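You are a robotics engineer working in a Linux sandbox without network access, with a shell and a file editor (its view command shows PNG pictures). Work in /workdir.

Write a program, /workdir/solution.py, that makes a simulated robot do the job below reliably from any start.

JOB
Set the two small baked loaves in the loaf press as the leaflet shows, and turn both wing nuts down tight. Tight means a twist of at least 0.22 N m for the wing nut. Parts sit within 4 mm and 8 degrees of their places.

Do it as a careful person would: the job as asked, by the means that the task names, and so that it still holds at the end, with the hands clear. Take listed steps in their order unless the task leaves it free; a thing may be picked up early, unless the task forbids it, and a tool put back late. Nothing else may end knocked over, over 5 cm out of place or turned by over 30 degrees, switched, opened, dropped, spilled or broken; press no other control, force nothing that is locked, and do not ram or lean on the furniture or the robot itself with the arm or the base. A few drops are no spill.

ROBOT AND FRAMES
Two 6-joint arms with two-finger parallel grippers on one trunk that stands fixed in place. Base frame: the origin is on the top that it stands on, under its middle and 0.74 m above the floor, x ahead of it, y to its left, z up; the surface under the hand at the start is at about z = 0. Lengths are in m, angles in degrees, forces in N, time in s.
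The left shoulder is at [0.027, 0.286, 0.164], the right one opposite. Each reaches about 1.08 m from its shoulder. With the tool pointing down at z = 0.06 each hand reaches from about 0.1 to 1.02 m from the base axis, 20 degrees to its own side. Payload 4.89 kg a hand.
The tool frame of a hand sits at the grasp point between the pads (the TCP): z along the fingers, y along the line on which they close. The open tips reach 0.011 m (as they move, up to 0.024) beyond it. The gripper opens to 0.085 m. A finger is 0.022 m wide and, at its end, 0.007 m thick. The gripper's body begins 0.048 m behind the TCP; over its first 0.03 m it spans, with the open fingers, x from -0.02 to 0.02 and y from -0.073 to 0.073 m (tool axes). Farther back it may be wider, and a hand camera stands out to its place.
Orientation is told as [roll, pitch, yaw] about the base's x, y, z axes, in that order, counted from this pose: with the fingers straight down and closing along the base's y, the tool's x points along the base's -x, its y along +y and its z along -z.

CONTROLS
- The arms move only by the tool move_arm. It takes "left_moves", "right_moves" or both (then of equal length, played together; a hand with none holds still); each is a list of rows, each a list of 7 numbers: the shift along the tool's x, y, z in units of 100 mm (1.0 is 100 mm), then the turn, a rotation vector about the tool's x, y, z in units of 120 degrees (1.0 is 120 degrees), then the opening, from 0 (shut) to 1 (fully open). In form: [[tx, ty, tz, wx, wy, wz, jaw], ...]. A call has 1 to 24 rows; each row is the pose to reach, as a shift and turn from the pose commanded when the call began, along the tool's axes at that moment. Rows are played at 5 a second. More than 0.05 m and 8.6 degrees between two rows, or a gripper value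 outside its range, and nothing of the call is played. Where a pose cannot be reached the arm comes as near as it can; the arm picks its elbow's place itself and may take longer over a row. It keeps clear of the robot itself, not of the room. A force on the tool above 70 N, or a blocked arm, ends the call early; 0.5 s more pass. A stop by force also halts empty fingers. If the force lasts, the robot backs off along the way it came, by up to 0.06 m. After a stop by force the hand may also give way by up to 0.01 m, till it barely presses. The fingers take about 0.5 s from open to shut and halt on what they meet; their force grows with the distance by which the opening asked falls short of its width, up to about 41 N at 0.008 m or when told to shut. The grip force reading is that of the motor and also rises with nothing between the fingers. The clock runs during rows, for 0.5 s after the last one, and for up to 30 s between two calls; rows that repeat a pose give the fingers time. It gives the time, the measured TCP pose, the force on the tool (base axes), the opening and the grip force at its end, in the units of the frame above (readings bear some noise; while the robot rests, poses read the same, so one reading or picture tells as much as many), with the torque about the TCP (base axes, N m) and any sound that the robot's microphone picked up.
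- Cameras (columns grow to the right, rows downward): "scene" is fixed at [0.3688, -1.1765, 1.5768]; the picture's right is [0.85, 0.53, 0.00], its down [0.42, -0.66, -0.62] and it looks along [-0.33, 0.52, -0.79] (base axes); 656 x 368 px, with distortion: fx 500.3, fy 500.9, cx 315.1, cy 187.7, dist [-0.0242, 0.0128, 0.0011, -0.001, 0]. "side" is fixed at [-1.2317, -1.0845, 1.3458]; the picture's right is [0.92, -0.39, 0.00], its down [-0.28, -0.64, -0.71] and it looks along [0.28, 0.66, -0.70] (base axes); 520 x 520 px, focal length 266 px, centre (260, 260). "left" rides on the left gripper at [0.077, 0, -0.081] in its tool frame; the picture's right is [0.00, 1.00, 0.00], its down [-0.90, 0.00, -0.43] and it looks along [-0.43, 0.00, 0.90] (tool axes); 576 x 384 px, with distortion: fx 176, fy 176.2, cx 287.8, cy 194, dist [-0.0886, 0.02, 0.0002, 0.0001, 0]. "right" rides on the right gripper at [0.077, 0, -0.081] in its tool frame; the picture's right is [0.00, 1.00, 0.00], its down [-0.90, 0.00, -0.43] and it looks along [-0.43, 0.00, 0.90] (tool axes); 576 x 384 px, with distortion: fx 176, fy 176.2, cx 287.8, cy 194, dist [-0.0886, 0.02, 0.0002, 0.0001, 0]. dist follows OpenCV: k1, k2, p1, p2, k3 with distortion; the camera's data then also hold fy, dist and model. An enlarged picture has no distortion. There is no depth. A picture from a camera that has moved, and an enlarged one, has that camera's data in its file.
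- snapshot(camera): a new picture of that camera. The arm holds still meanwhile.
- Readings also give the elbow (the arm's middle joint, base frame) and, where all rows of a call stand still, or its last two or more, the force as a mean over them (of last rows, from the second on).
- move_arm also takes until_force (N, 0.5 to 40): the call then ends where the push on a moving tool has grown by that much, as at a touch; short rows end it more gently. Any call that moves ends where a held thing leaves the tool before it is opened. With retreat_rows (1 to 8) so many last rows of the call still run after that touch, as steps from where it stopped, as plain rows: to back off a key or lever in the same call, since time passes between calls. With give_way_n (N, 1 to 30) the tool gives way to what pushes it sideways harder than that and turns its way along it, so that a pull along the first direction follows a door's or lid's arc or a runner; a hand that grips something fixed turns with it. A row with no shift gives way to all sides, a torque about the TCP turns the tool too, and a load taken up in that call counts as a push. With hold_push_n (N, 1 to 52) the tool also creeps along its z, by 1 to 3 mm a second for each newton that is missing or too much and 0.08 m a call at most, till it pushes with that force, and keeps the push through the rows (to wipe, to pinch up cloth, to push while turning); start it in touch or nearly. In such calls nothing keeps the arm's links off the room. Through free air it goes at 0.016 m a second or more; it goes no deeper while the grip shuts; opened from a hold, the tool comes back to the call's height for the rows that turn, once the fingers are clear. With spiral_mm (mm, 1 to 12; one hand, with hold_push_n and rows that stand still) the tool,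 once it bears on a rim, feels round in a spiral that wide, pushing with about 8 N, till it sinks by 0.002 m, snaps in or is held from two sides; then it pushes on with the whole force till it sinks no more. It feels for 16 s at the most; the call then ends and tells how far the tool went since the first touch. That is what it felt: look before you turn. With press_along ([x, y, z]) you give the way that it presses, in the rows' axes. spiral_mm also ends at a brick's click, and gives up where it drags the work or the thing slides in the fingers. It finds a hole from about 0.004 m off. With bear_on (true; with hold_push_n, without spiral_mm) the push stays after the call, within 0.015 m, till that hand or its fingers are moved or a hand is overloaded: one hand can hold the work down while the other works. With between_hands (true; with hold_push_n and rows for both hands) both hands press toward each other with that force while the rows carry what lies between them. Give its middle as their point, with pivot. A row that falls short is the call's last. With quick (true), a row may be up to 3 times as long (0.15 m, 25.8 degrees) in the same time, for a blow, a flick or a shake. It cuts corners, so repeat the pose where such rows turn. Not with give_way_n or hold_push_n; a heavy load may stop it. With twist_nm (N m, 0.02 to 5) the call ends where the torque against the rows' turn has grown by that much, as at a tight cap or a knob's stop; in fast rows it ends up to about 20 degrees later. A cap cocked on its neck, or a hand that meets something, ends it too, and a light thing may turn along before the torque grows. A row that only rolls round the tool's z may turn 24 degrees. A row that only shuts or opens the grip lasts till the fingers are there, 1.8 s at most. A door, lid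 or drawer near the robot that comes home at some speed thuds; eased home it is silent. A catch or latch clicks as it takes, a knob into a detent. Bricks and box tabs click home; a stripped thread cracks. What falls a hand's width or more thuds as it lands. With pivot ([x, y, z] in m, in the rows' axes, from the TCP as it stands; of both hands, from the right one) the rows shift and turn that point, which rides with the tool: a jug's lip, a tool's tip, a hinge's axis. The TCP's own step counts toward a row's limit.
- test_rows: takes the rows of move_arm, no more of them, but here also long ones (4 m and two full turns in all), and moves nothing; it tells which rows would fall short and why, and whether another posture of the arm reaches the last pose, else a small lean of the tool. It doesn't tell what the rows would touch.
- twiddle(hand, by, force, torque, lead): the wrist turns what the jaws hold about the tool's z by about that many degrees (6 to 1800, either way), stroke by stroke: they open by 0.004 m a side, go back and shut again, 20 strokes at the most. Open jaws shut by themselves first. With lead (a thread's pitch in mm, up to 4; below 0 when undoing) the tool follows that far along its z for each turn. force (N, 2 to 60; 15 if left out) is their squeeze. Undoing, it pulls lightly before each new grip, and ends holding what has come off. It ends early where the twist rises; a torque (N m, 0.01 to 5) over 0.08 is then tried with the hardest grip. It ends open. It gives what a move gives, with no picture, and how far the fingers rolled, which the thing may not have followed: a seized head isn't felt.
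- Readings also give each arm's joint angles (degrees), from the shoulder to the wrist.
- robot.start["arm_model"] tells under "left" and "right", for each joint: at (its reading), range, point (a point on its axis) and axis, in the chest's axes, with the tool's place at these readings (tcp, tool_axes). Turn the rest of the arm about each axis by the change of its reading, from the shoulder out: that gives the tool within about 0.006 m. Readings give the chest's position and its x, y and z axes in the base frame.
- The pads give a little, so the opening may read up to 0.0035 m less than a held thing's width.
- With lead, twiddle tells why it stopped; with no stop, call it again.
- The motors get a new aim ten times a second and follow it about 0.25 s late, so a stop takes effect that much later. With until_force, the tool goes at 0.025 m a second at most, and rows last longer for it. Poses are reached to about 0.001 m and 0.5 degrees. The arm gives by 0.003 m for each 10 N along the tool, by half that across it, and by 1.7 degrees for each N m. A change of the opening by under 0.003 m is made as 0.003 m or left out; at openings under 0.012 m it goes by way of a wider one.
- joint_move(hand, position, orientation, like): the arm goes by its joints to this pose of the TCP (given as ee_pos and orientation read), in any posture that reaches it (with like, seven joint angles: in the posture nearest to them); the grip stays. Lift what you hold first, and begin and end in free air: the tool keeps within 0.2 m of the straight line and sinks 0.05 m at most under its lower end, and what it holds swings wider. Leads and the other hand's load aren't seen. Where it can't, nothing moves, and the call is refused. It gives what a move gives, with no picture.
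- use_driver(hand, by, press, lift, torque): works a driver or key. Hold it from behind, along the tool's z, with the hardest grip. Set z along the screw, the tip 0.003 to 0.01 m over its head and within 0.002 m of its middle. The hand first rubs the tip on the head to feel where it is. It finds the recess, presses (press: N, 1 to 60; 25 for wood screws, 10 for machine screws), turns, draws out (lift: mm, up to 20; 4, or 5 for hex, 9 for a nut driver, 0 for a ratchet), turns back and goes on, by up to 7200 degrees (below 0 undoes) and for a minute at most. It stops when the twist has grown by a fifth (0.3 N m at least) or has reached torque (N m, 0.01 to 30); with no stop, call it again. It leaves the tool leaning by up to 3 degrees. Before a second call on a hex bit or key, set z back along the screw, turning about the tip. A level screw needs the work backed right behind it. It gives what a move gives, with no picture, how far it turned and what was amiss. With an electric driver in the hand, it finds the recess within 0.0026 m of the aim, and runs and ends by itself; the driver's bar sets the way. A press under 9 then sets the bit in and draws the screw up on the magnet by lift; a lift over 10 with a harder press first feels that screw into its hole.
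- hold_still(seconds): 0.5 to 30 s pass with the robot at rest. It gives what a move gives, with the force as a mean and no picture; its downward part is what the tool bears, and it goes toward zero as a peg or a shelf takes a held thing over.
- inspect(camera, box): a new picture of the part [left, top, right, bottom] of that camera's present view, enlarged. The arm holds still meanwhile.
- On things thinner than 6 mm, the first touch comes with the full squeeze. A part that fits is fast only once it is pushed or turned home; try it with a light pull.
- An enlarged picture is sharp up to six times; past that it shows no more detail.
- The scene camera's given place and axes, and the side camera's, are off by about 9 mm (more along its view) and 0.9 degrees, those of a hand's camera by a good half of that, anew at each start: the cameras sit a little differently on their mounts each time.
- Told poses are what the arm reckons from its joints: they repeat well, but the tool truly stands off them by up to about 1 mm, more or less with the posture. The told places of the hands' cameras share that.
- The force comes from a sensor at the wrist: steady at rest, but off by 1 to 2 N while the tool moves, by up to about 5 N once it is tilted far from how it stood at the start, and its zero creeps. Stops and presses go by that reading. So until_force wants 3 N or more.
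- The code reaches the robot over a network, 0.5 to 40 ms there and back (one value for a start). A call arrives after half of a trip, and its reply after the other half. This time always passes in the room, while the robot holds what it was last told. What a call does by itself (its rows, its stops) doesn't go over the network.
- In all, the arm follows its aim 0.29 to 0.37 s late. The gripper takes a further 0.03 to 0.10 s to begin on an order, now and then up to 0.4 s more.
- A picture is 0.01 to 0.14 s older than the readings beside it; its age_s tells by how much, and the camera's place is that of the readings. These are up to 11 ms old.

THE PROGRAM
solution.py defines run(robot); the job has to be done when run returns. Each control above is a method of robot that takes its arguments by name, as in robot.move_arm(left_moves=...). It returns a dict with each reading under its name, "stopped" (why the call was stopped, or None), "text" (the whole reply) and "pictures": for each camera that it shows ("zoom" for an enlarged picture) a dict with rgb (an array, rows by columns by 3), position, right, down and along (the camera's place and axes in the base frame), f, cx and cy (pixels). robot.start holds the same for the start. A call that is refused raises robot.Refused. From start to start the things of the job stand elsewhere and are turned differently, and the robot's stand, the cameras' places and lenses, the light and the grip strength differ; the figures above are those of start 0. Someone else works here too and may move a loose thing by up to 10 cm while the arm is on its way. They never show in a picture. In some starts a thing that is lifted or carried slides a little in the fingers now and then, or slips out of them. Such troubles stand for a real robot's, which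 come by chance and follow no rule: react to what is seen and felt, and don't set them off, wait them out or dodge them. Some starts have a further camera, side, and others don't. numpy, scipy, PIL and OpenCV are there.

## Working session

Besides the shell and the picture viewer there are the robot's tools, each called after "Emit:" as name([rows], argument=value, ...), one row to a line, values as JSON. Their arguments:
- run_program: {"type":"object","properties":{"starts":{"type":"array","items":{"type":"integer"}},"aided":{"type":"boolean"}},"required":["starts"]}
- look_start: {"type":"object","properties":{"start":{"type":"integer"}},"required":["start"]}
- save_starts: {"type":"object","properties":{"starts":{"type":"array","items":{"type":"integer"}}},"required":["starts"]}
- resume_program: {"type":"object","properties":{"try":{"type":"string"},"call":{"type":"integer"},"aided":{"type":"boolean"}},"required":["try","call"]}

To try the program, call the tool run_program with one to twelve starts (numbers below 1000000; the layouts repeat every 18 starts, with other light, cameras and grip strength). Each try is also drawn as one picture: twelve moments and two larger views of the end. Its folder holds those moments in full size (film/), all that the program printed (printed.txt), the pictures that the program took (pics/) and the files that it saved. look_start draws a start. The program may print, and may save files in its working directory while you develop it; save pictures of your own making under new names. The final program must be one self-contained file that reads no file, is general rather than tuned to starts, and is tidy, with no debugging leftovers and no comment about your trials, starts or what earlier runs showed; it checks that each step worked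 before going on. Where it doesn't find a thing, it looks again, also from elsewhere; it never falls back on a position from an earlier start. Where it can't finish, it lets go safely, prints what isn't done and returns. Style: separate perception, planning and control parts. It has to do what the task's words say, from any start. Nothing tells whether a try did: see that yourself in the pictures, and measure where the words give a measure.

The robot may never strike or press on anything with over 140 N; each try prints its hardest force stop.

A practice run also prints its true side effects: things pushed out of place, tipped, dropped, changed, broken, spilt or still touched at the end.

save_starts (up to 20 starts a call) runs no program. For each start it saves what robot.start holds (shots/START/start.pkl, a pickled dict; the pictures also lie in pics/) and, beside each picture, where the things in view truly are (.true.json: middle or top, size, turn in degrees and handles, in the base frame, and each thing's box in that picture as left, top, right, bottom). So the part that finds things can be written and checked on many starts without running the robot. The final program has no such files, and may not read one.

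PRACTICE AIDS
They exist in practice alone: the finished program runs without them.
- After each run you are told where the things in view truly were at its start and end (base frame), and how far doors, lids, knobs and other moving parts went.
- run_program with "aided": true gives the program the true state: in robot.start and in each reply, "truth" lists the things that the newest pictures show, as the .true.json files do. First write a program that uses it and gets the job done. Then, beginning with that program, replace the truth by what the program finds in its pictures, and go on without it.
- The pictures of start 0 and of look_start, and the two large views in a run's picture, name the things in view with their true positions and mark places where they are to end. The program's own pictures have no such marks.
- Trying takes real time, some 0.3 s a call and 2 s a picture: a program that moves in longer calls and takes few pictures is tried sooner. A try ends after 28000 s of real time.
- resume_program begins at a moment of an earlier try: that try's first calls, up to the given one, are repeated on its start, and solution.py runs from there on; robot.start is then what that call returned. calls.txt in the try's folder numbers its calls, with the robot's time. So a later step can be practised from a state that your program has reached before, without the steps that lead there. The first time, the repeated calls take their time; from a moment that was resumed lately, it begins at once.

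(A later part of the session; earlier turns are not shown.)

```bash
cd /workdir && cat src/x_job.py src/w_screwing.py
```

```text
# ======================================================================================
# The job
# ======================================================================================

Step = collections.namedtuple("Step", "name is_done work")


class Job:
    """Always works on the first of the leaflet's steps that is not done, and sets things in order after each setback."""
    ROUNDS = 24

    def __init__(self, robot):
        start = robot.start
        chest = pose(np.array(start["chest axes"]).T, start["chest position"])
        kinematics = {hand: Kinematics(start["arm_model"][hand], chest) for hand in HANDS}
        self.arms = Arms(robot)
        self.scene = Scene([arm.points[0] for arm in kinematics.values()])
        self.planner = Planner(Router(kinematics, self.scene))
        self.mover = Mover(self.arms, self.planner.router)
        self.surveyor = Surveyor(self.mover, {hand: HandCamera(self.arms, hand) for hand in HANDS}, self.scene)
        self.handler = Handler(self.mover, self.surveyor, self.planner)
        self.doubts = collections.Counter()  # how often each part has been gone for with each hand and grip
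        self.unchecked_nuts = self.scene.of_kind(NUT)
        self.steps = self._steps()

    def _steps(self):
        base, moulds, plates, sides = self.scene.base, self.scene.of_kind(MOULD), self.scene.of_kind(PLATE), (-1, 1)
        nuts = [Screwing(self.handler, nut_seat(base, side)) for side in sides]
        return [
            Step("finding the parts", lambda: self.surveyor.calibrated, self.surveyor.survey),
            Step("setting the base level", lambda: base.placed, self._steady_base),
            Step("making room round the base", lambda: not self.unchecked_nuts, self._stand_nut_aside),
            self._filling("the moulds", [mould_seat(base, side) for side in sides]),
            self._filling("the loaves", [loaf_seat(mould) for mould in moulds]),
            self._filling("the pressing plates", [plate_seat(mould) for mould in moulds]),
            self._filling("the spacers", [spacer_seat(plate) for plate in plates]),
            self._filling("the bar", [bar_seat(base)]),
            self._filling("the washers", [washer_seat(base, side) for side in sides]),
            self._filling("the wing nuts", [nut.seat for nut in nuts]),
            Step("running the wing nuts down", lambda: all(nut.seated for nut in nuts), lambda: min(nuts, key=lambda nut: nut.seated).run_down()),
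            Step("tightening the wing nuts", lambda: all(nut.tight for nut in nuts), lambda: min(nuts, key=lambda nut: nut.tight).tighten()),
        ]

    def _filling(self, name, seats):
        return Step(name, lambda: all(seat.thing for seat in seats), lambda: self._fill_one([seat for seat in seats if not seat.thing]))

    def undone(self):
        return [step for step in self.steps if not step.is_done()]

    def work(self):
        rounds, setbacks, shaken = collections.Counter(), collections.Counter(), False
        while self.undone():
            step = self.undone()[0]
            rounds[step.name] += 1
            if rounds[step.name] > self.ROUNDS:
                raise Unfinished("it has been tried too often")
            try:
                if shaken:
                    self._recover(look_round=setbacks[step.name] % 3 == 0)
                    shaken = False
                if not step.is_done():
                    step.work()
            except (Setback, ArithmeticError, LookupError, ValueError) as setback:
                setbacks[step.name], shaken = setbacks[step.name] + 1, True
                print(f"Setback: {setback}.")

    def _recover(self, look_round):
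        self.handler.withdraw()
        if self.surveyor.calibrated:
            if self.scene.base.lost:
                self.surveyor.search(self.scene.base)
            if self.mover.load:
                self.handler.unload()
            if look_round:
                self.surveyor.refresh()

    def _carry_out(self, transfers):
        """Carries out the first of the transfers for which there are ways. Tells whether there was one."""
        transfer = next(filter(self.mover.rehearses, transfers), None)
        if transfer:
            self.doubts[transfer.thing, transfer.hand, id(transfer.grip)] += 1
            self.handler.pick(transfer)
            self.handler.place(transfer.seat, transfer.grip, transfer.place)
        return transfer is not None

    def _steady_base(self):
        base = self.scene.base
        if base.lost:
            self.surveyor.search(base)
        if not self.planner.base_is_steady(base) and self._carry_out(itertools.islice(self.planner.steadyings(base), Planner.CHOICES)):
            self.handler.refit(base)
        base.placed = True

    def _stand_nut_aside(self):
        """Stands up a wing nut that lies close to the base, where the filled press would leave no room to take it."""
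        nut = self.unchecked_nuts.pop()
        if not nut.lost and nut.pose[2, 2] < 0.7 and self.scene.base.solids()[0].distances(nut.middle[None])[0] < 0.07:
            self._carry_out(self.planner.removals(nut, [rest for rest in NUT.landings if rest.tilt < 45]))

    def _fill_one(self, seats):
        """Brings a part on towards one of the empty seats."""
        loose = [thing for thing in self.scene.of_kind(seats[0].kind) if not thing.placed]
        for thing in loose:
            if thing.lost and self._turns_up_seated(thing, seats):
                return

        def cost(transfer):
            doubts = self.doubts[transfer.thing, transfer.hand, id(transfer.grip)]
            return transfer.cost + 0.5 * doubts + 0.2 * (transfer.hand != self.handler.hand)

        if not self._carry_out(self.planner.choices([thing for thing in loose if not thing.lost], seats, cost)):
            for thing in loose:
                self.scene.lose(thing)
            raise Setback(f"no hand can take a {loose[0].kind.name} where it lies")

    def _turns_up_seated(self, thing, seats):
        """Looks for a lost part, and tells whether it has ended in one of the seats."""
        near = [seat for seat in seats if thing.pose is not None and np.hypot(*(seat.pose[:3, 3] - thing.middle)[:2]) < 0.04]
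        if not any(self.handler.look_into(seat, thing) for seat in near):
            self.surveyor.search(thing)
            for seat in seats:
                if seat.holds(thing.pose):
                    seat.book(thing)
        return thing.placed

    def _empty_hand(self):
        if self.mover.load:
            self.mover.load.transfer = None
            self.handler.unload()

    def clear_hands(self):
        """Puts down whatever is held, and takes both hands up out of the way."""
        withdraw = self.handler.withdraw
        for action in (withdraw, self._empty_hand, withdraw, *(functools.partial(self.mover.park, hand) for hand in HANDS)):
            try:
                action()
            except Setback as setback:
                print(f"While clearing the hands: {setback}.")


def run(robot):
    job = Job(robot)
    try:
        job.work()
        print("The loaves are in the press, and both wing nuts are tight.")
    except Unfinished as reason:
        print(f"Not done, because {reason}: {', '.join(step.name for step in job.undone())}.")
    finally:
        job.clear_hands()


class Screwing:
    """Turns a wing nut down its stud in half turns, and then tight."""
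    PITCH = 1.25 * MM
    DROP = 7 * MM                 # from the first thread down to the washer
    OPENING = 54 * MM
    SEATED, TIGHT = 0.12, 0.55    # N m; the second is well over what the job asks, and does not yet drag the base
    MOST_STROKES, FORK_SWEEP = 16, 87

    def __init__(self, handler, seat):
        self.handler, self.mover, self.arms = handler, handler.mover, handler.arms
        self.seat = seat
        self.seated = self.tight = False

    @property
    def nut(self):
        return self.seat.thing

    @property
    def axis(self):
        """The frame of the nut when it is down."""
        return self.seat.pose @ shift(z=-self.DROP)

    @property
    def height(self):
        return (inverse(self.axis) @ self.nut.pose)[2, 3]

    @property
    def yaw(self):
        return heading((inverse(self.axis) @ self.nut.pose)[:3, 0])

    def _tool(self, grip, yaw):
        return self.axis @ shift(z=max(self.height, 0.0)) @ turn(EZ, yaw) @ grip.tool

    def _wings_near(self, yaw):
        return yaw + (self.yaw - yaw + 90) % 180 - 90

    def _look(self):
        """Corrects the places of the base and of the nut on its stud."""
        view = self.handler.surveyor.look(self.handler.hand, around(NUT, self.nut.pose, 25 * MM))
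        self.handler.measure_host(self.seat, view)
        hold = belief([0.7 * MM, 0.7 * MM, 2 * MM], [1, 1, 15])
        guesses = [self.axis @ shift(z=self.height + rise) @ turn(EZ, self.yaw + yaw) for rise in (0, 3 * MM) for yaw in range(0, 180, 20)]
        fit = max((self.handler.scene.fitted(self.nut, [view], guess, 3 * MM, hold) for guess in guesses), key=lambda fit: fit.score)
        if fit.score < NUT.least_score:
            if self.height > self.DROP - 2 * MM:  # not yet on the thread, it may have come off
                self.nut.lost, self.nut.placed, self.seat.thing = True, False, None
            raise Setback("a wing nut is not seen on its stud")
        self.nut.pose = fit.pose

    def _stand_at_wings(self, grip, opening, yaws, sweep):
        """Brings open fingers down round the nut. Returns the yaws of the tool and of the end of its free turn."""
        frame = self.axis @ shift(z=max(self.height, 0.0))
        for hand, first in self.handler.planner.turnings(frame, grip, opening, yaws, sweep)[:12]:
            self.mover.park(other(hand))
            self.handler.hand, self.arms.opening[hand] = hand, opening
            yaw = self._wings_near(first - 89)
            above = moved(self._tool(grip, yaw), 0.035 * EZ)
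            if self.mover.way(hand, above, [self._tool(grip, a) for a in [yaw, *np.linspace(first, first - sweep, 4)]]):
                break
        else:
            raise Setback("no hand has room to turn a wing nut")
        self.mover.travel(hand, above)
        self.handler.measure_base()
        self._look()
        if abs(self._wings_near(yaw) - yaw) > 15:
            raise Setback("a wing nut stands otherwise than was planned for")
        yaw = self._wings_near(yaw)
        self.arms.go(hand, moved(self._tool(grip, yaw), 0.025 * EZ))
        if self.mover.feel(hand, self._tool(grip, yaw), 6, 5 * MM):
            raise Setback("the fingers met something on the way to a wing nut")
        return yaw, first - sweep

    def _turn(self, grip, first, last, step, **options):
        yaws = np.linspace(first, last, int(np.ceil(abs(last - first) / step)) + 2)[1:]
        return self.arms.play(self.handler.hand, [self._tool(grip, yaw) for yaw in yaws], **options)

    def _leave(self):
        self.mover.slide(self.handler.hand, 0.035 * EZ)
        self.arms.settle(self.handler.hand)
        self._look()

    def run_down(self):
        """Turns the nut by its wing tips until it meets the washer. The first strokes press it onto the thread."""
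        yaw, last = self._stand_at_wings(SCREWING_GRIP, self.OPENING, range(0, 360, 15), 180)
        hand, pressed = self.handler.hand, 2 * (self.height > self.DROP - 2.5 * MM)
        for stroke in range(self.MOST_STROKES):
            self.arms.set_jaws(hand, 0.0)
            if abs(self.arms.gap(hand) - SCREWING_GRIP.width) > 4 * MM:
                raise Setback("a wing nut is not between the fingers")
            options = {"hold_push_n": 5} if stroke < pressed else {"twist_nm": self.SEATED}
            stopped = self._turn(SCREWING_GRIP, yaw, last, 8, **options)
            lower = max(self.height - self.PITCH * (yaw - last) / 360, 0.0)
            wings = heading((inverse(self.axis) @ self.arms.pose(hand) @ inverse(SCREWING_GRIP.tool))[:3, 0])
            self.nut.pose = self.axis @ shift(z=lower) @ turn(EZ, wings)
            self.arms.set_jaws(hand, self.OPENING)
            if stopped:
                break
            yaw = last + 180
            self._turn(SCREWING_GRIP, wings, yaw, 8)
        self._leave()
        self.seated = bool(stopped) and self.height < 2 * MM
        if not self.seated:
            raise Setback("a wing nut does not come down on its washer")

    def tighten(self):
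        """Turns the nut on in small steps, with its wings between the fingers as in a fork, until it is tight."""
        yaw, last = self._stand_at_wings(FORK_GRIP, FORK_GRIP.width, (self.yaw, self.yaw + 180), self.FORK_SWEEP)
        hand = self.handler.hand
        self.arms.rest()
        zero, twist = self.arms.torque(hand)[2], 0.0
        for step in itertools.chain([24], itertools.repeat(3)):
            if twist >= self.TIGHT or yaw - step < last or self._turn(FORK_GRIP, yaw, yaw - step, 6):
                break
            yaw, twist = yaw - step, self.arms.torque(hand)[2] - zero
        self._turn(FORK_GRIP, yaw, yaw + 18, 6)
        self._leave()
        self.tight = twist >= self.TIGHT and self.height < 2 * MM
        if not self.tight:
            self.seated = twist > self.SEATED
            raise Setback("a wing nut is not yet tight")
```

```bash
cd /workdir && cat src/v_handler.py src/t_mover.py
```

```text
def around(kind, T, border):
    """Corners of a box that holds a part and a border round it."""
    low, high = kind.shape.corners.min(0) - border, kind.shape.corners.max(0) + border
    return transform(T, np.array(list(itertools.product(*zip(low, high)))))


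class Handler:
    """Takes parts up and sets them into their seats, one at a time."""

    def __init__(self, mover, surveyor, planner):
        self.mover, self.surveyor, self.planner = mover, surveyor, planner
        self.arms, self.scene = mover.arms, planner.scene
        self.hand = None  # the one that worked last

    def lose(self, thing, why):
        self.scene.lose(thing)
        raise Setback(f"a {thing.kind.name} {why}")

    def refit(self, thing, earlier=()):
        """Takes a close look at a resting part and corrects its pose."""
        view = self.surveyor.look(self.hand, around(thing.kind, thing.pose, 10 * MM))
        hold = thing.resting_belief()
        fit = self.scene.fitted(thing, [view], thing.pose, 4 * MM, hold)
        if fit.score < thing.kind.least_score:
            self.scene.refute(thing)
            raise Setback(f"a {thing.kind.name} is not where it was")
        thing.pose = self.scene.fitted(thing, [view, *earlier], fit.pose, 1.5 * MM, hold).pose if earlier else fit.pose
        return view

    def pick(self, transfer):
        hand, thing, grip, stance = transfer.hand, transfer.thing, transfer.grip, transfer.pick
        self.hand, thing.pose = hand, thing.pose @ stance.variant

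        def tool(height=0.0):
            return moved(self.planner.as_gripped(thing.kind, thing.pose, grip) @ grip.tool, height * stance.up)

        self.mover.park(other(hand))
        self.arms.opening[hand] = stance.opening
        self.mover.travel(hand, stance.above)
        above = self.refit(thing)
        if distance(tool(), stance.tool) > 5 * MM or turn_between(tool(), stance.tool) > 8:
            raise Setback(f"a {thing.kind.name} lies otherwise than was planned for")
        self.arms.go(hand, tool(Planner.PICK_RISE - 0.01))
        if self.mover.feel(hand, tool(1.5 * MM), 6, 5 * MM) and distance(self.arms.aim[hand], tool()) > 4.5 * MM:
            raise Setback(f"the fingers met something on the way to a {thing.kind.name}")
        self.arms.settle(hand)
        self.refit(thing, [above])
        self._shut(grip, tool(0.0 if grip.fallen is None else -MM))
        self.mover.load = Load(hand, thing, inverse(tool()) @ thing.pose, grip, transfer)
        self._check_hold()
        self.mover.slide(hand, Planner.FIRST_LIFT * EZ, 0.01)
        self._check_hold()

    def _shut(self, grip, tool):
        """Closes on a soft part just enough to hold it, and on anything else at first gently and then hard."""
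        hand = self.hand
        self.arms.go(hand, tool @ shift(z=finger_reach(grip.width) - finger_reach(grip.width + grip.give)))
        if grip.give:
            self.arms.opening[hand] = grip.width
            self.arms.play(hand, [tool] * 3)
        else:
            for opening in (grip.width + 2 * MM, grip.width - 3 * MM, 0.0):
                self.arms.set_jaws(hand, opening)

    def _look_at_load(self):
        load = self.mover.load
        return self.surveyor.look(load.hand, around(load.thing.kind, load.thing.pose, 8 * MM))

    def _check_hold(self):
        """Makes sure that the jaws are still on the part, and moves its record along with the hand."""
        load = self.mover.load
        thing = load.thing
        thing.pose = self.arms.pose(load.hand) @ load.in_hand
        if load.grip.give:
            held = top_likeness(thing.kind, thing.pose, self._look_at_load()) > 0.35
        elif load.grip.width < 6 * MM:
            held = self._measure_hold(self._look_at_load())
        else:
            held = abs(self.arms.gap(load.hand) - load.grip.width + MM) < 4.5 * MM
        if not held:
            self.mover.load = None
            self.lose(thing, "is not between the fingers")

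    def _measure_hold(self, view):
        """Corrects the held part's pose in the hand, also if it has slid. Tells whether it is seen there."""
        load, tool = self.mover.load, view.tool
        thing, guess = load.thing, tool @ load.in_hand
        fit = self.scene.fitted(thing, [view], guess, 2.5 * MM, belief([1.5 * MM, 0.4 * MM, 0.5 * MM], [1.5, 2, 1.5], tool))
        loose = belief([5 * MM, 0.4 * MM, 5 * MM], [2, 8, 2], tool)
        for x, z in ((0, 0), (0, 5), (0, 10), (5, 2), (-5, 2)):
            slid = self.scene.fitted(thing, [view], moved(guess, tool[:3, :3] @ [x * MM, 0, z * MM]), 5 * MM, loose)
            if slid.score > fit.score + 0.06:
                fit = slid
        if fit.score > thing.kind.least_score:
            thing.pose, load.in_hand = fit.pose, inverse(tool) @ fit.pose
        return fit.score > thing.kind.least_score

    def measure_base(self):
        """Makes sure in a wide view that the base is still there, and corrects its pose."""
        base = self.scene.base
        view = self.surveyor.look(self.hand, around(BASE, base.pose, 10 * MM), tiles=2)
        fit = self.scene.fitted(base, [view], base.pose, 3 * MM, belief([1.5 * MM, 1.5 * MM, 0.15 * MM], [0.1, 0.1, 0.5]))
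        if fit.score < BASE.least_score:
            self.lose(base, "is not where it was")
        self.scene.record(base, fit.pose)

    def measure_host(self, seat, view):
        """Corrects the pose of the part that carries a seat, if a close view shows enough of it."""
        play = (0.6 * MM, 0.1) if seat.host is self.scene.base else (1.2 * MM, 0.5)
        fit = self.scene.fitted(seat.host, [view], seat.host.pose, 2.5 * MM, belief([play[0], play[0], 0.15 * MM], [0.1, 0.1, play[1]]))
        if fit.score > seat.host.kind.least_score:
            self.scene.record(seat.host, fit.pose)

    def _true_grip(self, seat, planned):
        load = self.mover.load
        return replace(planned, tool=inverse(unspun(load.in_hand, inverse(planned.tool)) if seat.any_turn else load.in_hand))

    def place(self, seat, planned, stance):
        """Brings the held part over a seat, lowers it in and lets it go."""
        hand, thing, grip = self.hand, self.mover.load.thing, planned

        def tool(height, aside=(0, 0)):
            return seat.pose @ shift(*aside, height) @ stance.variant @ grip.tool

        try:
            self.mover.travel(hand, stance.above)
        finally:
            self._check_hold()
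        if seat.host is not None:
            self.measure_base()
        for hover in (Planner.PLACE_RISE, 12 * MM if grip.give else 6 * MM):
            if hover < Planner.PLACE_RISE:
                self.arms.go(hand, tool(seat.entry + hover), 0.01)
                self.arms.settle(hand)
                self._check_hold()
            target = around(thing.kind, seat.pose @ stance.variant, 12 * MM)
            view = self.surveyor.look(hand, np.vstack([target, around(thing.kind, thing.pose, 8 * MM)]))
            if not (grip.give or self._measure_hold(view) or seat.host is None):
                raise Setback(f"a {thing.kind.name} is not seen to be held rightly")
            if seat.host is not None:
                self.measure_host(seat, view)
            grip = self._true_grip(seat, planned)
        self.arms.go(hand, tool(seat.entry + hover))
        self._check_hold()
        release = seat.release_height(grip)
        self._insert(seat, tool, release, stance.up)
        self.arms.set_jaws(hand, grip.opening(Planner.RELEASE_SPARE))
        self.mover.load = None
        sunk = min(0.0, (seat.pose @ stance.variant - thing.pose)[:3, 3] @ stance.up)
        thing.pose = thing.kind.landed(moved(thing.pose, sunk * stance.up))
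        self.mover.slide(hand, (seat.entry - release + Planner.PLACE_RISE + 0.02) * stance.up, 0.015)
        self.arms.settle(hand)
        if seat.host is not None and not self.finds_seated(seat, thing):
            self.lose(thing, "is not seen in its place")

    def _insert(self, seat, tool, release, up):
        """Lowers the held part to its height of release, feeling round for the way in where it is blocked."""
        hand = self.hand

        def height():
            return (self.arms.pose(hand) - tool(0))[:3, 3] @ up

        goal = release - 1.5 * MM * seat.firm
        for aside in [(0, 0)] + [way[:2] for size in (2.4, 4.5) for way in ring(size, 0, sides=6)]:
            if any(aside):
                self.arms.go(hand, tool(height() + 2.5 * MM, aside))
                self._check_hold()
            self.mover.feel(hand, tool(goal, aside), 4, 2 * MM)
            self._check_hold()
            if seat.host is None or height() < release + 2 * MM:
                return
        raise Setback(f"a {seat.kind.name} does not go into its place")

    def finds_seated(self, seat, thing):
        """Looks whether a part sits in a seat, and books it there if it does."""
        kind = thing.kind
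        upright = [T for T in seat.pose @ kind.symmetries if T[2, 2] > 0]
        seated = unspun(seat.pose, thing.pose) if seat.any_turn else min(upright, key=lambda T: turn_between(T, thing.pose))
        view = self.surveyor.look(self.hand, around(kind, seated, 15 * MM))
        fit = self.scene.fitted(thing, [view], seated, 3 * MM, belief([1.2 * MM, 1.2 * MM, 0.4 * MM], [0.7, 0.7, 3]))
        if fit.score > kind.least_score and top_likeness(kind, fit.pose, view) > 0.4:
            self.scene.record(thing, fit.pose)
            seat.book(thing)
        return thing.placed

    def look_into(self, seat, thing):
        """Goes to see whether a part that was lost near a seat has ended in it."""
        place = seat.pose[:3, 3] + seat.entry * EZ
        self.hand = HANDS[bool(place[1] < 0)]
        if not self.surveyor.stand_over(self.hand, place, heading(seat.pose[:3, 1] * np.sign(seat.pose[0, 1])), 10, 0.17):
            return False
        self.measure_base()
        return self.finds_seated(seat, thing)

    def unload(self):
        """Tries once more to bring the held part to the seat that it was taken for, or else puts it down."""
        load = self.mover.load
        self.hand, transfer, load.transfer = load.hand, load.transfer, None
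        self.mover.park(other(load.hand))
        grip = replace(load.grip, tool=inverse(load.in_hand))
        seats = [transfer.seat] if transfer and transfer.seat.host is not None else []
        reach = self.mover.router.reach(load.hand, [load.thing])
        for seat in itertools.chain(seats, self.planner.dumps(load.thing)):
            stance = self.planner.leaving(reach, seat, grip)
            if stance and self.mover.way(load.hand, stance.above, [stance.tool]):
                return self.place(seat, grip, stance)
        self._let_down()

    def _let_down(self):
        """Lowers the held part straight down until it meets something, and leaves it there."""
        load = self.mover.load
        self.mover.feel(load.hand, moved(self.arms.aim[load.hand], -EZ * transform(load.thing.pose, load.thing.kind.skin)[:, 2].min()), 4, 5 * MM)
        self._check_hold()
        self.arms.set_jaws(load.hand, load.grip.opening(Planner.RELEASE_SPARE))
        self.mover.load = None
        self.lose(load.thing, "had to be put down where it was")

    def withdraw(self):
        """Frees the working hand after a setback."""
        hand = self.hand
        if hand is None:
            return
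        if self.mover.load is None and self.arms.opening[hand] < self.arms.gap(hand) + MM:
            self.arms.set_jaws(hand, self.arms.gap(hand) + 0.012)
        if self.arms.aim[hand][2, 3] < 0.2:
            self.mover.slide(hand, 0.045 * EZ)
        self.arms.settle(hand)
        if self.mover.load:
            self._check_hold()


class Mover:
    """Takes one hand at a time along planned routes, with the other one out of the way."""
    ROUTES_TRIED = 6

    def __init__(self, arms, router):
        self.arms, self.router = arms, router
        self.load = None

    def _routes(self, hand, target):
        load = self.load if self.load and self.load.hand == hand else None
        gap = max(self.arms.gap(hand), self.arms.opening[hand])
        return itertools.islice(self.router.routes(hand, self.arms.aim, target, gap, load), self.ROUTES_TRIED)

    def way(self, hand, target, onward=()):
        """A route to a pose that the robot expects to manage, as it does the poses after it; or None."""
        room = Arms.ROWS_PER_CALL - len(onward)
        return next((path for path in self._routes(hand, target) if self.arms.can_play(hand, thinned(path, room) + list(onward))), None)

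    def travel(self, hand, target):
        """Goes to a pose and comes to rest there."""
        path = self.way(hand, target)
        if path is None:
            raise Setback(f"the {hand} hand finds no free way")
        stopped = self.arms.play(hand, path)
        self.arms.settle(hand)
        if stopped:
            raise Setback(f"the {hand} hand was stopped on its way")

    def park(self, hand):
        if distance(self.arms.aim[hand], PARKED[hand]) > 0.01:
            self.travel(hand, PARKED[hand])

    def rehearses(self, transfer):
        """Whether there are ways for the whole of a transfer."""
        hand, pick, place = transfer.hand, transfer.pick, transfer.place
        self.park(other(hand))
        load = Load(hand, transfer.thing, inverse(transfer.grip.tool), transfer.grip)
        lifted = {**self.arms.aim, hand: moved(pick.tool, Planner.FIRST_LIFT * EZ)}
        carries = itertools.islice(self.router.routes(hand, lifted, place.above, load.grip.width, load), 2)
        return any(self.way(hand, pick.above, [pick.tool, *thinned(carry, 12), place.tool]) for carry in carries)

    def slide(self, hand, offset, step=0.03):
        """Moves the tool straight by an offset."""
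        self.arms.go(hand, moved(self.arms.aim[hand], offset), step)

    def feel(self, hand, target, force, step):
        """Moves slowly towards a pose; tells whether it met something on the way."""
        return bool(self.arms.go(hand, target, step, until_force=force))
```

```bash
cd /workdir && cat src/p_planner.py src/l_grips.py
```

```text
PARKED = {"left": shift(0.3, 0.26, 0.56) @ turn(EZ, -90) @ DOWN, "right": shift(0.3, -0.26, 0.56) @ turn(EZ, 90) @ DOWN}


class Router:
    """Plans collision-free ways for one arm at a time."""
    WANTED, LEAST = 14 * MM, 3 * MM
    LIFTS = (0.0, 0.02, 0.05, 0.08, 0.12, 0.18, 0.26)

    def __init__(self, kinematics, scene):
        self.kinematics, self.scene = kinematics, scene

    def angles(self, hand, T):
        return self.kinematics[hand].solve(T[None])[0][0]

    def reach(self, hand, without=(), floor=0.0, other_pose=None):
        """The reach of a hand while the other one is at a pose, or parked."""
        idle = other(hand)
        balls = arm_balls(self.kinematics[idle], self.angles(idle, PARKED[idle] if other_pose is None else other_pose))
        return Reach(self.kinematics[hand], Room(self.scene.solids(without), balls), floor)

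    def _ascent(self, reach, T, height, gap, load):
        """A pose so much higher to which the straight way is free: right above if that can be, or else aslant. Or None."""
        if height <= 0:
            return T
        need = max(-0.05, min(self.LEAST, reach.check(T[None], gap, load)[1][0] - 2 * MM))
        outward = turn(EZ, heading(T[:3, 3] - reach.kinematics.points[0]))
        for slant, yaw in [(0, 0), *itertools.product((0.5, 1.2), (0, 60, -60, 120, -120, 180))]:
            top = moved(T, height * EZ + min(height, 0.1) * slant * (outward @ turn(EZ, yaw))[:3, 0])
            if reach.check(blend(T, top, np.linspace(0, 1, 12)), gap, load)[1].min() >= need:
                return top
        return None

    def routes(self, hand, poses, target, gap, load=None):
        """Rows that take a hand up, across and down to the target, for each free way; the better ones first."""
        arm, start = self.kinematics[hand], poses[hand]
        held, points = (None, None) if load is None else (load.thing, load.balls)
        floor = 0.0 if held is self.scene.base else self.scene.unknown_height()
        low, high = (self.reach(hand, [held], level, poses[other(hand)]) for level in (0.0, floor))
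        balls = np.vstack(hand_balls(round(gap, 3)) + (() if load is None else (points,)))
        lowest = (placed_balls(np.array([start, target]), balls)[..., 2] - balls[:, 3]).min(1)
        narrow, ends = [], {}
        for detour, lift in itertools.product((False, True), self.LIFTS):
            if lift not in ends:
                ends[lift] = [self._ascent(low, T, floor + self.WANTED + 2 * MM + lift - z, gap, points) for T, z in zip((start, target), lowest)]
            first, last = ends[lift]
            if first is None or last is None:
                continue
            stations = [self.angles(hand, T) for T in (first, last)]
            if detour:
                open_air = self.angles(hand, shift(0.4, PARKED[hand][1, 3], 0.25 + lift) @ DOWN)
                stations.insert(1, np.r_[open_air[:5], (stations[0][5] + stations[1][5]) / 2])
            legs = [by_joints(arm, *ends) for ends in zip(stations, stations[1:])]
            across = np.vstack([np.linspace(a, b, 4 * len(leg)) for a, b, leg in zip(stations, stations[1:], legs)])
            clearance = high.check(arm.poses(across), gap, points)[1]
            at_ends = min(clearance[0], clearance[-1]) - MM
            legs = [straight(start, first)] * (distance(start, first) > MM) + legs
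            legs += [straight(last, target)] * (distance(last, target) > MM)
            path = [T for leg in legs for T in leg + leg[-1:]]
            if clearance.min() > min(self.WANTED, max(2 * self.LEAST, at_ends)):
                yield path
            elif clearance.min() > min(self.LEAST, max(at_ends, Reach.BLOCKED)):
                narrow.append((clearance.min(), path))
        yield from (path for _, path in sorted(narrow, key=lambda entry: -entry[0]))


@dataclass
class Load:
    """A part in a hand."""
    hand: str
    thing: Thing
    in_hand: np.ndarray  # its pose in the tool frame
    grip: Grip           # the one that it was taken with
    transfer: "Transfer" = None  # the one that it was taken for, while it is worth another try

    @property
    def balls(self):
        return load_balls(self.thing.kind, self.in_hand)


@dataclass
class Stance:
    """Where a hand takes or leaves a part, and the way up from there."""
    cost: float
    tool: np.ndarray
    variant: np.ndarray
    rise: np.ndarray
    opening: float

    @property
    def up(self):
        return unit(self.rise)

    @property
    def above(self):
        return moved(self.tool, self.rise)


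@dataclass
class Transfer:
    thing: Thing
    seat: Seat
    hand: str
    grip: Grip
    pick: Stance
    place: Stance

    @property
    def cost(self):
        return self.grip.cost + self.pick.cost + self.place.cost

    @property
    def handy(self):
        """Whether the grip is a good one, and the hand has room and a good view at the seat."""
        return self.grip.fallen is None and max(self.grip.cost, self.place.cost) < 3


class Planner:
    """Chooses the hand, the grip and the poses with which a part gets to its seat."""
    PICK_RISE, FIRST_LIFT, PLACE_RISE = 0.07, 0.02, 0.025
    SPARES = ((14 * MM, 0.0), (7 * MM, 1.5))  # how much wider the jaws may open, at what cost
    RELEASE_SPARE = 9 * MM
    CHOICES = 12

    def __init__(self, router):
        self.router, self.scene = router, router.scene

    def _best_stance(self, reach, grip, frame, variants, spare, rise, up=None):
        """The handiest way to hold a part whose pose is any of the variants within a frame, or None."""
        tools = frame @ variants @ grip.tool
        usable = (tools[:, 2, 2] < 0.2) & (np.abs(tools[:, 2, 1]) < 0.6)
        if not usable.any():
            return None
        variants, tools = variants[usable], tools[usable]
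        ups = unit(EZ - tools[:, 2:3, 1] * tools[:, :3, 1]) if up is None else np.tile(up, (len(tools), 1))
        costs = (np.degrees(np.arccos(np.clip(-tools[:, 2, 2], -1, 1))) / 40) ** 2
        costs += np.abs(tools[:, 1, 3] - reach.kinematics.points[0, 1]) ** 2
        tightest = np.full(len(tools), Room.FAR)
        opening = grip.opening(spare)
        for height, gap in ((0, grip.width), (0, opening), (10 * MM, opening), (0.5 * rise, opening), (rise, opening)):
            alive = np.flatnonzero(np.isfinite(costs))
            if len(alive) == 0:
                return None
            poses = tools[alive]
            poses[:, :3, 3] += height * ups[alive]
            angles, clearance = reach.check(poses, gap)
            costs[alive] += 0.15 * ((angles[:, 4] - 90) / 60) ** 4 + 0.1 * (angles[:, 5] / 165) ** 8
            costs[alive[clearance < (1.5 * MM if height else -MM)]] = np.inf
            if height:
                tightest[alive] = np.minimum(tightest[alive], clearance)
        costs += 3 * np.clip(1 - tightest / (10 * MM), 0, 1) ** 2
        k = costs.argmin()
        return Stance(costs[k], tools[k], variants[k], rise * ups[k], opening) if np.isfinite(costs[k]) else None

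    def as_gripped(self, kind, T, grip):
        """A part's pose as the fingers go by it: a fallen wing nut counts as lying on the floor with its wings level."""
        if grip.fallen is None:
            return T
        axes, middle = turn(EZ, heading(T[:3, 2]) + 90) @ turn(EX, grip.fallen), transform(T, kind.middle)
        return self.scene.heap(self.scene.of_kind(kind)).level(kind, shift(*middle) @ axes @ shift(*-kind.middle))

    def taking(self, reach, kind, T, grip):
        """The best stance for taking a part that rests at a pose, or None."""
        tilt = angle(T[:3, 2], EZ)
        if kind is NUT and abs(tilt - (grip.fallen or 0)) > (45 if grip.fallen is None else 17):
            return None
        for spare, cost in self.SPARES:
            stance = self._best_stance(reach, grip, self.as_gripped(kind, T, grip), kind.symmetries, spare, self.PICK_RISE)
            if stance:
                stance.cost += cost
                return stance
        return None

    def leaving(self, reach, seat, grip):
        """The best stance for leaving a part at a seat."""
        release = seat.release_height(grip)
        return self._best_stance(reach, grip, seat.pose @ shift(z=release), seat.variants, self.RELEASE_SPARE,
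                                 seat.entry - release + self.PLACE_RISE, seat.pose[:3, 2])

    def transfers(self, thing, seats, without=()):
        """All the ways of bringing a part straight to one of the seats, the best first."""
        found = []
        for hand in HANDS:
            reach = self.router.reach(hand, [thing, *without])
            for grip in GRIPS[thing.kind.name]:
                pick = self.taking(reach, thing.kind, thing.pose, grip)
                for seat in seats if pick else ():
                    place = self.leaving(reach, seat, grip)
                    if place:
                        found.append(Transfer(thing, seat, hand, grip, pick, place))
        return sorted(found, key=lambda transfer: transfer.cost)

    def spots(self, thing, rest, yaws, room):
        """Seats on the board with room round them for a part, the nearest to its present place first."""
        kind, half = thing.kind, BOARD_SOLID.half
        grid = np.array([(x, y, 2 * half[2]) for x in np.arange(-half[0], half[0], 0.01) for y in np.arange(-half[1], half[1], 0.01)])
        solids, found = self.scene.furniture() + self.scene.bodies([thing]), []
        for yaw in yaws:
            lying = kind.lying(rest, yaw)
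            points = load_balls(kind, lying)[:, :3]
            lying, points = moved(lying, -EZ * points[:, 2].min()), points[points[:, 2] < points[:, 2].min() + 0.03][::3]
            cells = grid[(np.abs(grid[:, :2]) + np.abs(points[:, :2]).max(0) < half[:2] + 0.1 * kind.radius).all(1)]
            outlines = transform(self.scene.board, cells[:, None] + points * [1, 1, 0] + 0.005 * EZ)
            gaps = np.min([solid.distances(outlines.reshape(-1, 3)) for solid in solids], 0).reshape(outlines.shape[:2]).min(1)
            turned = min(turn_between(self.scene.board @ lying @ symmetry, thing.pose) for symmetry in kind.symmetries)
            costs = np.linalg.norm(transform(self.scene.board, cells) - thing.middle, axis=1) / 0.1 + turned / 60
            costs += 4 * np.clip(1 - gaps / room, 0, 1) ** 2
            found += [(costs[k], cells[k], lying) for k in np.argsort(costs)[:40:10] if gaps[k] > 6 * MM]
        return [Seat(kind, None, self.scene.board @ shift(*cell), entry=0.0, release=0.5 * MM, any_turn=kind.is_round or kind is NUT,
                     ways=lying @ kind.symmetries) for _, cell, lying in sorted(found, key=lambda entry: entry[0])]

    def dumps(self, thing):
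        """Seats on the board at which a part may just be got out of the hand."""
        for rest in thing.kind.landings:
            yield from self.spots(thing, rest, np.arange(0, max(rest.period, 1), 30), 0.06)[:24]

    def base_is_steady(self, base):
        """Whether the base lies level, with its studs over what carries it."""
        studs = transform(base.pose, [(side * STUD_X * MM, 0, 0) for side in (-1, 1)] + [(0, side * 0.03, 0) for side in (-1, 1)])
        return bool(np.abs(self.scene.floor().heights(studs) - studs[:, 2]).max() < 2.5 * MM)

    def steadyings(self, base):
        """Transfers of the base to level places close by."""
        for seat in self.spots(base, BASE.rests[0], np.arange(0, 180, 7.5), 0.035)[:30]:
            yield from (transfer for transfer in self.transfers(base, [seat])[:2] if transfer.cost < 3)

    def removals(self, thing, rests):
        """Transfers that bring a part to a free spot, for one rest after the other."""
        for rest in rests:
            spots = self.spots(thing, rest, np.arange(0, max(rest.period, 1), 45), 0.09)[:32]
            yield from sorted(self.transfers(thing, spots), key=lambda first: first.cost + 0.03 * spots.index(first.seat))[:8]

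    def stagings(self, thing, seats):
        """Pairs of transfers that bring a part to a free spot, and from there to one of the seats."""
        kind, found = thing.kind, []
        for first in self.removals(thing, kind.landings):
            staged = Thing(kind, kind.landed(first.seat.pose @ first.place.variant))
            found += [(first, second) for second in self.transfers(staged, seats, [thing])[:1]]
        return found

    def is_clear(self, seat, thing):
        """Whether no other loose part lies in the way into a seat."""
        others = Ground([solid for near in self.scene.known([thing]) if not near.placed for solid in near.solids()])
        return all(others.gap(seat.kind, seat.pose @ shift(z=height)) > 2 * MM for height in (0, seat.entry))

    def shifts(self, thing):
        """Transfers for a part that is stuck: its own to the most upright rest that it can get to, and then its neighbours'."""
        rests = thing.kind.landings + [rest for rest in thing.kind.rests if not rest.usual]
        yield from self.removals(thing, sorted(rests, key=lambda rest: rest.tilt))
        for near in sorted(self.scene.known([thing]), key=lambda near: distance(near.pose, thing.pose)):
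            if not near.placed and distance(near.pose, thing.pose) < near.kind.radius + thing.kind.radius + 0.05:
                yield from self.removals(near, near.kind.landings)

    def choices(self, things, seats, cost):
        """Transfers that get one of the parts on towards one of the seats. Those that end handily there come first."""
        tasks = [(thing, [seat for seat in seats if self.is_clear(seat, thing)]) for thing in things]
        straight_ones = sorted((transfer for task in tasks for transfer in self.transfers(*task)), key=cost)
        yield from [transfer for transfer in straight_ones if transfer.handy][:self.CHOICES]
        staged = sorted((pair for task in tasks for pair in self.stagings(*task)), key=lambda pair: cost(pair[0]) + 2 * pair[1].cost)
        yield from [first for first, second in staged if second.handy][:self.CHOICES]
        yield from [transfer for transfer in straight_ones if not transfer.handy][:self.CHOICES]
        yield from [first for first, second in staged if not second.handy][:self.CHOICES]
        for thing in things:
            yield from itertools.islice(self.shifts(thing), 2 * self.CHOICES)

    def turnings(self, axis, grip, gap, yaws, sweep):
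        """The hands and yaws from which a grip has room to turn clockwise about an axis, the best first."""
        found = []
        for hand in HANDS:
            reach = self.router.reach(hand, self.scene.of_kind(NUT))
            for first in yaws:
                tools = np.array([axis @ turn(EZ, yaw) @ grip.tool for yaw in np.linspace(first, first - sweep, 13)])
                angles, clearance = reach.check(tools, gap)
                rolls = angles[:, 5]
                if np.ptp(rolls) < sweep + 5 and clearance.min() > MM:
                    found.append((1e-5 * np.abs(rolls).max() + 0.01 * distance(axis, PARKED[hand]) - clearance.min(), hand, first))
        return [entry[1:] for entry in sorted(found)]


# ======================================================================================
# Planning: how each part is held, and where it belongs
# ======================================================================================

def finger_reach(gap):
    """How far the finger tips stand beyond the TCP at an opening."""
    return np.sqrt(0.0575 ** 2 - (gap / 2 - 0.0057) ** 2) - 0.033


@dataclass
class Grip:
    tool: np.ndarray  # the pose of the tool in the part's frame
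    width: float      # the opening while it holds the part
    cost: float = 0.0
    give: float = 0.0     # how far a soft part is then squeezed
    fallen: float = None  # for a grip whose finger tips graze the floor: the tilt of the part that it suits

    def opening(self, spare):
        """The opening at which the fingers clear the part by so much."""
        return min(self.width + self.give + spare, FULL_OPENING)

    @property
    def lowest(self):
        """The height of the shut finger tips' lowest corner in the part's frame."""
        reach = finger_reach(self.width)
        return transform(self.tool, [(x, y * self.width, reach) for x in (-11 * MM, 11 * MM) for y in (-0.5, 0.5)])[:, 2].min()


def grips(width, height, inset, leans, across=(90,), along=0, aside=0, cost=0.0, give=0):
    """Grips whose finger tips reach an inset past a point of the part, with the camera on either side.

    The jaws close at the angles `across` to the part's length, and the tool leans about that line.
    """
    tips = shift(z=inset * MM - finger_reach(width * MM))
    return [Grip(shift(along * MM, aside * MM, height * MM) @ turn(EZ, way - 90) @ turn(EY, lean) @ DOWN @ turn(EZ, side) @ tips,
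                 width * MM, cost + 0.3 * (side > 0 and lean > 0), give * MM)
            for way in across for lean in leans for side in (0, 180)]


def grazing_grips(tilt, height, lean, cost):
    """Tip-to-tip grips of a fallen wing nut, which reach down to the floor because a wing's tip lies on it.

    The nut is widest at the given height over the floor; that place comes near the fingers' lowest corners.
    """
    tip = turn(EX, tilt)
    corner = transform(tip, 16.8 * MM * EZ) - MM * np.array([0, max(11 - lean / 2.4, 4.5), height])
    level = shift(*corner) @ turn(EX, lean) @ shift(y=11 * MM) @ turn(EX, -lean)
    return [Grip(inverse(tip) @ level @ grip.tool, grip.width, grip.cost, fallen=tilt) for grip in grips(42, 0, 0, [lean], (0,), cost=cost)]


GRIPS = {
    "base": grips(66, 20, 1.7, [0]),
    "mould": (grips(57.5, 43, 10, [0, 15, 30]) + grips(57.5, 43, 10, [0, 15, 30], along=20, cost=0.6)
              + grips(57.5, 36, 8, [45, 55], along=27, cost=3.0)                      # standing on its end
              + grips(57.5, 18, 8, [125, 135], along=27, cost=3.0)                    # upside down
              + grips(2.5, 38, 0, [45], across=(0,), along=44.5, aside=10, cost=3.0)  # on its side: by an end wall
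              + grips(2.5, 38, 0, [45], across=(0,), along=-44.5, aside=10, cost=3.0)),
    "loaf": (grips(74, 33, 8, [0, 30, 36, 42, 50], across=(0,), give=8) + grips(43, 33, 8, [0, 15, 30], cost=4.0, give=5)
             + grips(43, 30, 8, [45], along=25, cost=4.0, give=5)),                   # standing on its end
    "plate": (grips(16, 22, 8, [0, 20, 35]) + grips(16, 22, 8, [0, 20, 35], across=(0, 30, 60, 120, 150), cost=0.3)
              + grips(83, 4, 0, [80, 90, 100], across=(0,), cost=4.0)                 # on its knob: by its edges
              + grips(49, 4, 5, [95, 105, 115, 165], along=18, cost=3.0)),
    "spacer": (grips(32, 20, 8, [0, 15, 30, 45, 60, 75, 90])
               + [replace(grip, tool=shift(z=15 * MM) @ turn(EX, 90) @ grip.tool) for grip in grips(30, 0, 6, [0], cost=3.0)]),
    "bar": (grips(32, 8, 5, [0], along=-20)[:1] + grips(32, 8, 5, [0, 15, 30], cost=1.0)
            + grips(32, 8, 5, [0], along=45, cost=2.0) + grips(32, 8, 5, [0], along=-45, cost=2.0)),
    "washer": grips(24, 2, 4.5, [0]) + grips(24, 2, 1.7, [0], cost=1.0) + grips(24, 2, 3.5, [15], cost=1.0),
    "wing nut": (grips(42, 16.8, 10.8, [0], across=(0,)) + grips(42, 16.8, 8, [20, 35], across=(0,))
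                 + grazing_grips(90, 8.5, 0, 0.0) + grazing_grips(90, 8.5, 12, 3.0)
                 + grazing_grips(124, 4.2, 20, 0.0) + grazing_grips(124, 4.2, 34, 1.5)),
}
SCREWING_GRIP = GRIPS["wing nut"][0]           # by the tips of the wings
FORK_GRIP = grips(21, 16.8, 6.7, [0])[0]       # loosely astride the wings, which then bear on the fingers' edges


@dataclass(eq=False)
class Seat:
    """The place of a part on the part that carries it. Heights count up from that place."""
    kind: Kind
    host: Thing
    offset: np.ndarray
    entry: float                    # the height at which the part first meets its guide
    release: float = 0.0            # the height at which it is let go
    finger_floor: float = -np.inf   # the height below which the finger tips find no room
    firm: bool = True               # whether it may be pressed into place
    any_turn: bool = False          # whether the part's turn about its own z is of no matter
    ways: np.ndarray = None         # its allowed poses there, if not the upright ones
    thing: Thing = None             # the part that has been put there

    @property
    def pose(self):
        return self.offset if self.host is None else self.host.pose @ self.offset

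    @property
    def variants(self):
        """All the poses, in the seat's frame, in which the part is rightly placed."""
        if self.ways is not None:
            return self.ways
        if self.any_turn and not self.kind.is_round:
            return np.array([turn(EZ, yaw) for yaw in range(0, 360, 15)])
        return self.kind.symmetries

    def holds(self, T):
        """Whether a part with this pose sits in the seat."""
        return any(distance(T, right) < 3 * MM and turn_between(T, right) < 10 for right in self.pose @ self.variants)

    def book(self, thing):
        self.thing, thing.placed = thing, True

    def release_height(self, grip):
        return max(self.release, self.finger_floor - grip.lowest)


def mould_seat(base, side):
    return Seat(MOULD, base, shift(side * SEAT_X * MM, 0, SEAT_Z * MM), entry=4 * MM)


def loaf_seat(mould):
    return Seat(LOAF, mould, shift(z=3 * MM), entry=51 * MM, finger_floor=53 * MM, firm=False)


def plate_seat(mould):
    return Seat(PLATE, mould, shift(z=43 * MM), entry=11 * MM, release=2 * MM, firm=False)


def spacer_seat(plate):
    return Seat(SPACER, plate, shift(z=8 * MM), entry=21 * MM, release=2.5 * MM, firm=False, any_turn=True)


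def bar_seat(base):
    return Seat(BAR, base, shift(z=SHOULDER_Z * MM), entry=(STUD_TOP_Z - SHOULDER_Z) * MM)


def washer_seat(base, side):
    return Seat(WASHER, base, shift(side * STUD_X * MM, 0, 114 * MM), entry=(STUD_TOP_Z - 114) * MM, finger_floor=1.5 * MM, any_turn=True)


def nut_seat(base, side):
    """Where a wing nut rests on the first thread of a stud, before it is turned."""
    return Seat(NUT, base, shift(side * STUD_X * MM, 0, 125 * MM), entry=(STUD_TOP_Z - 125) * MM, release=1.5 * MM, any_turn=True)
```

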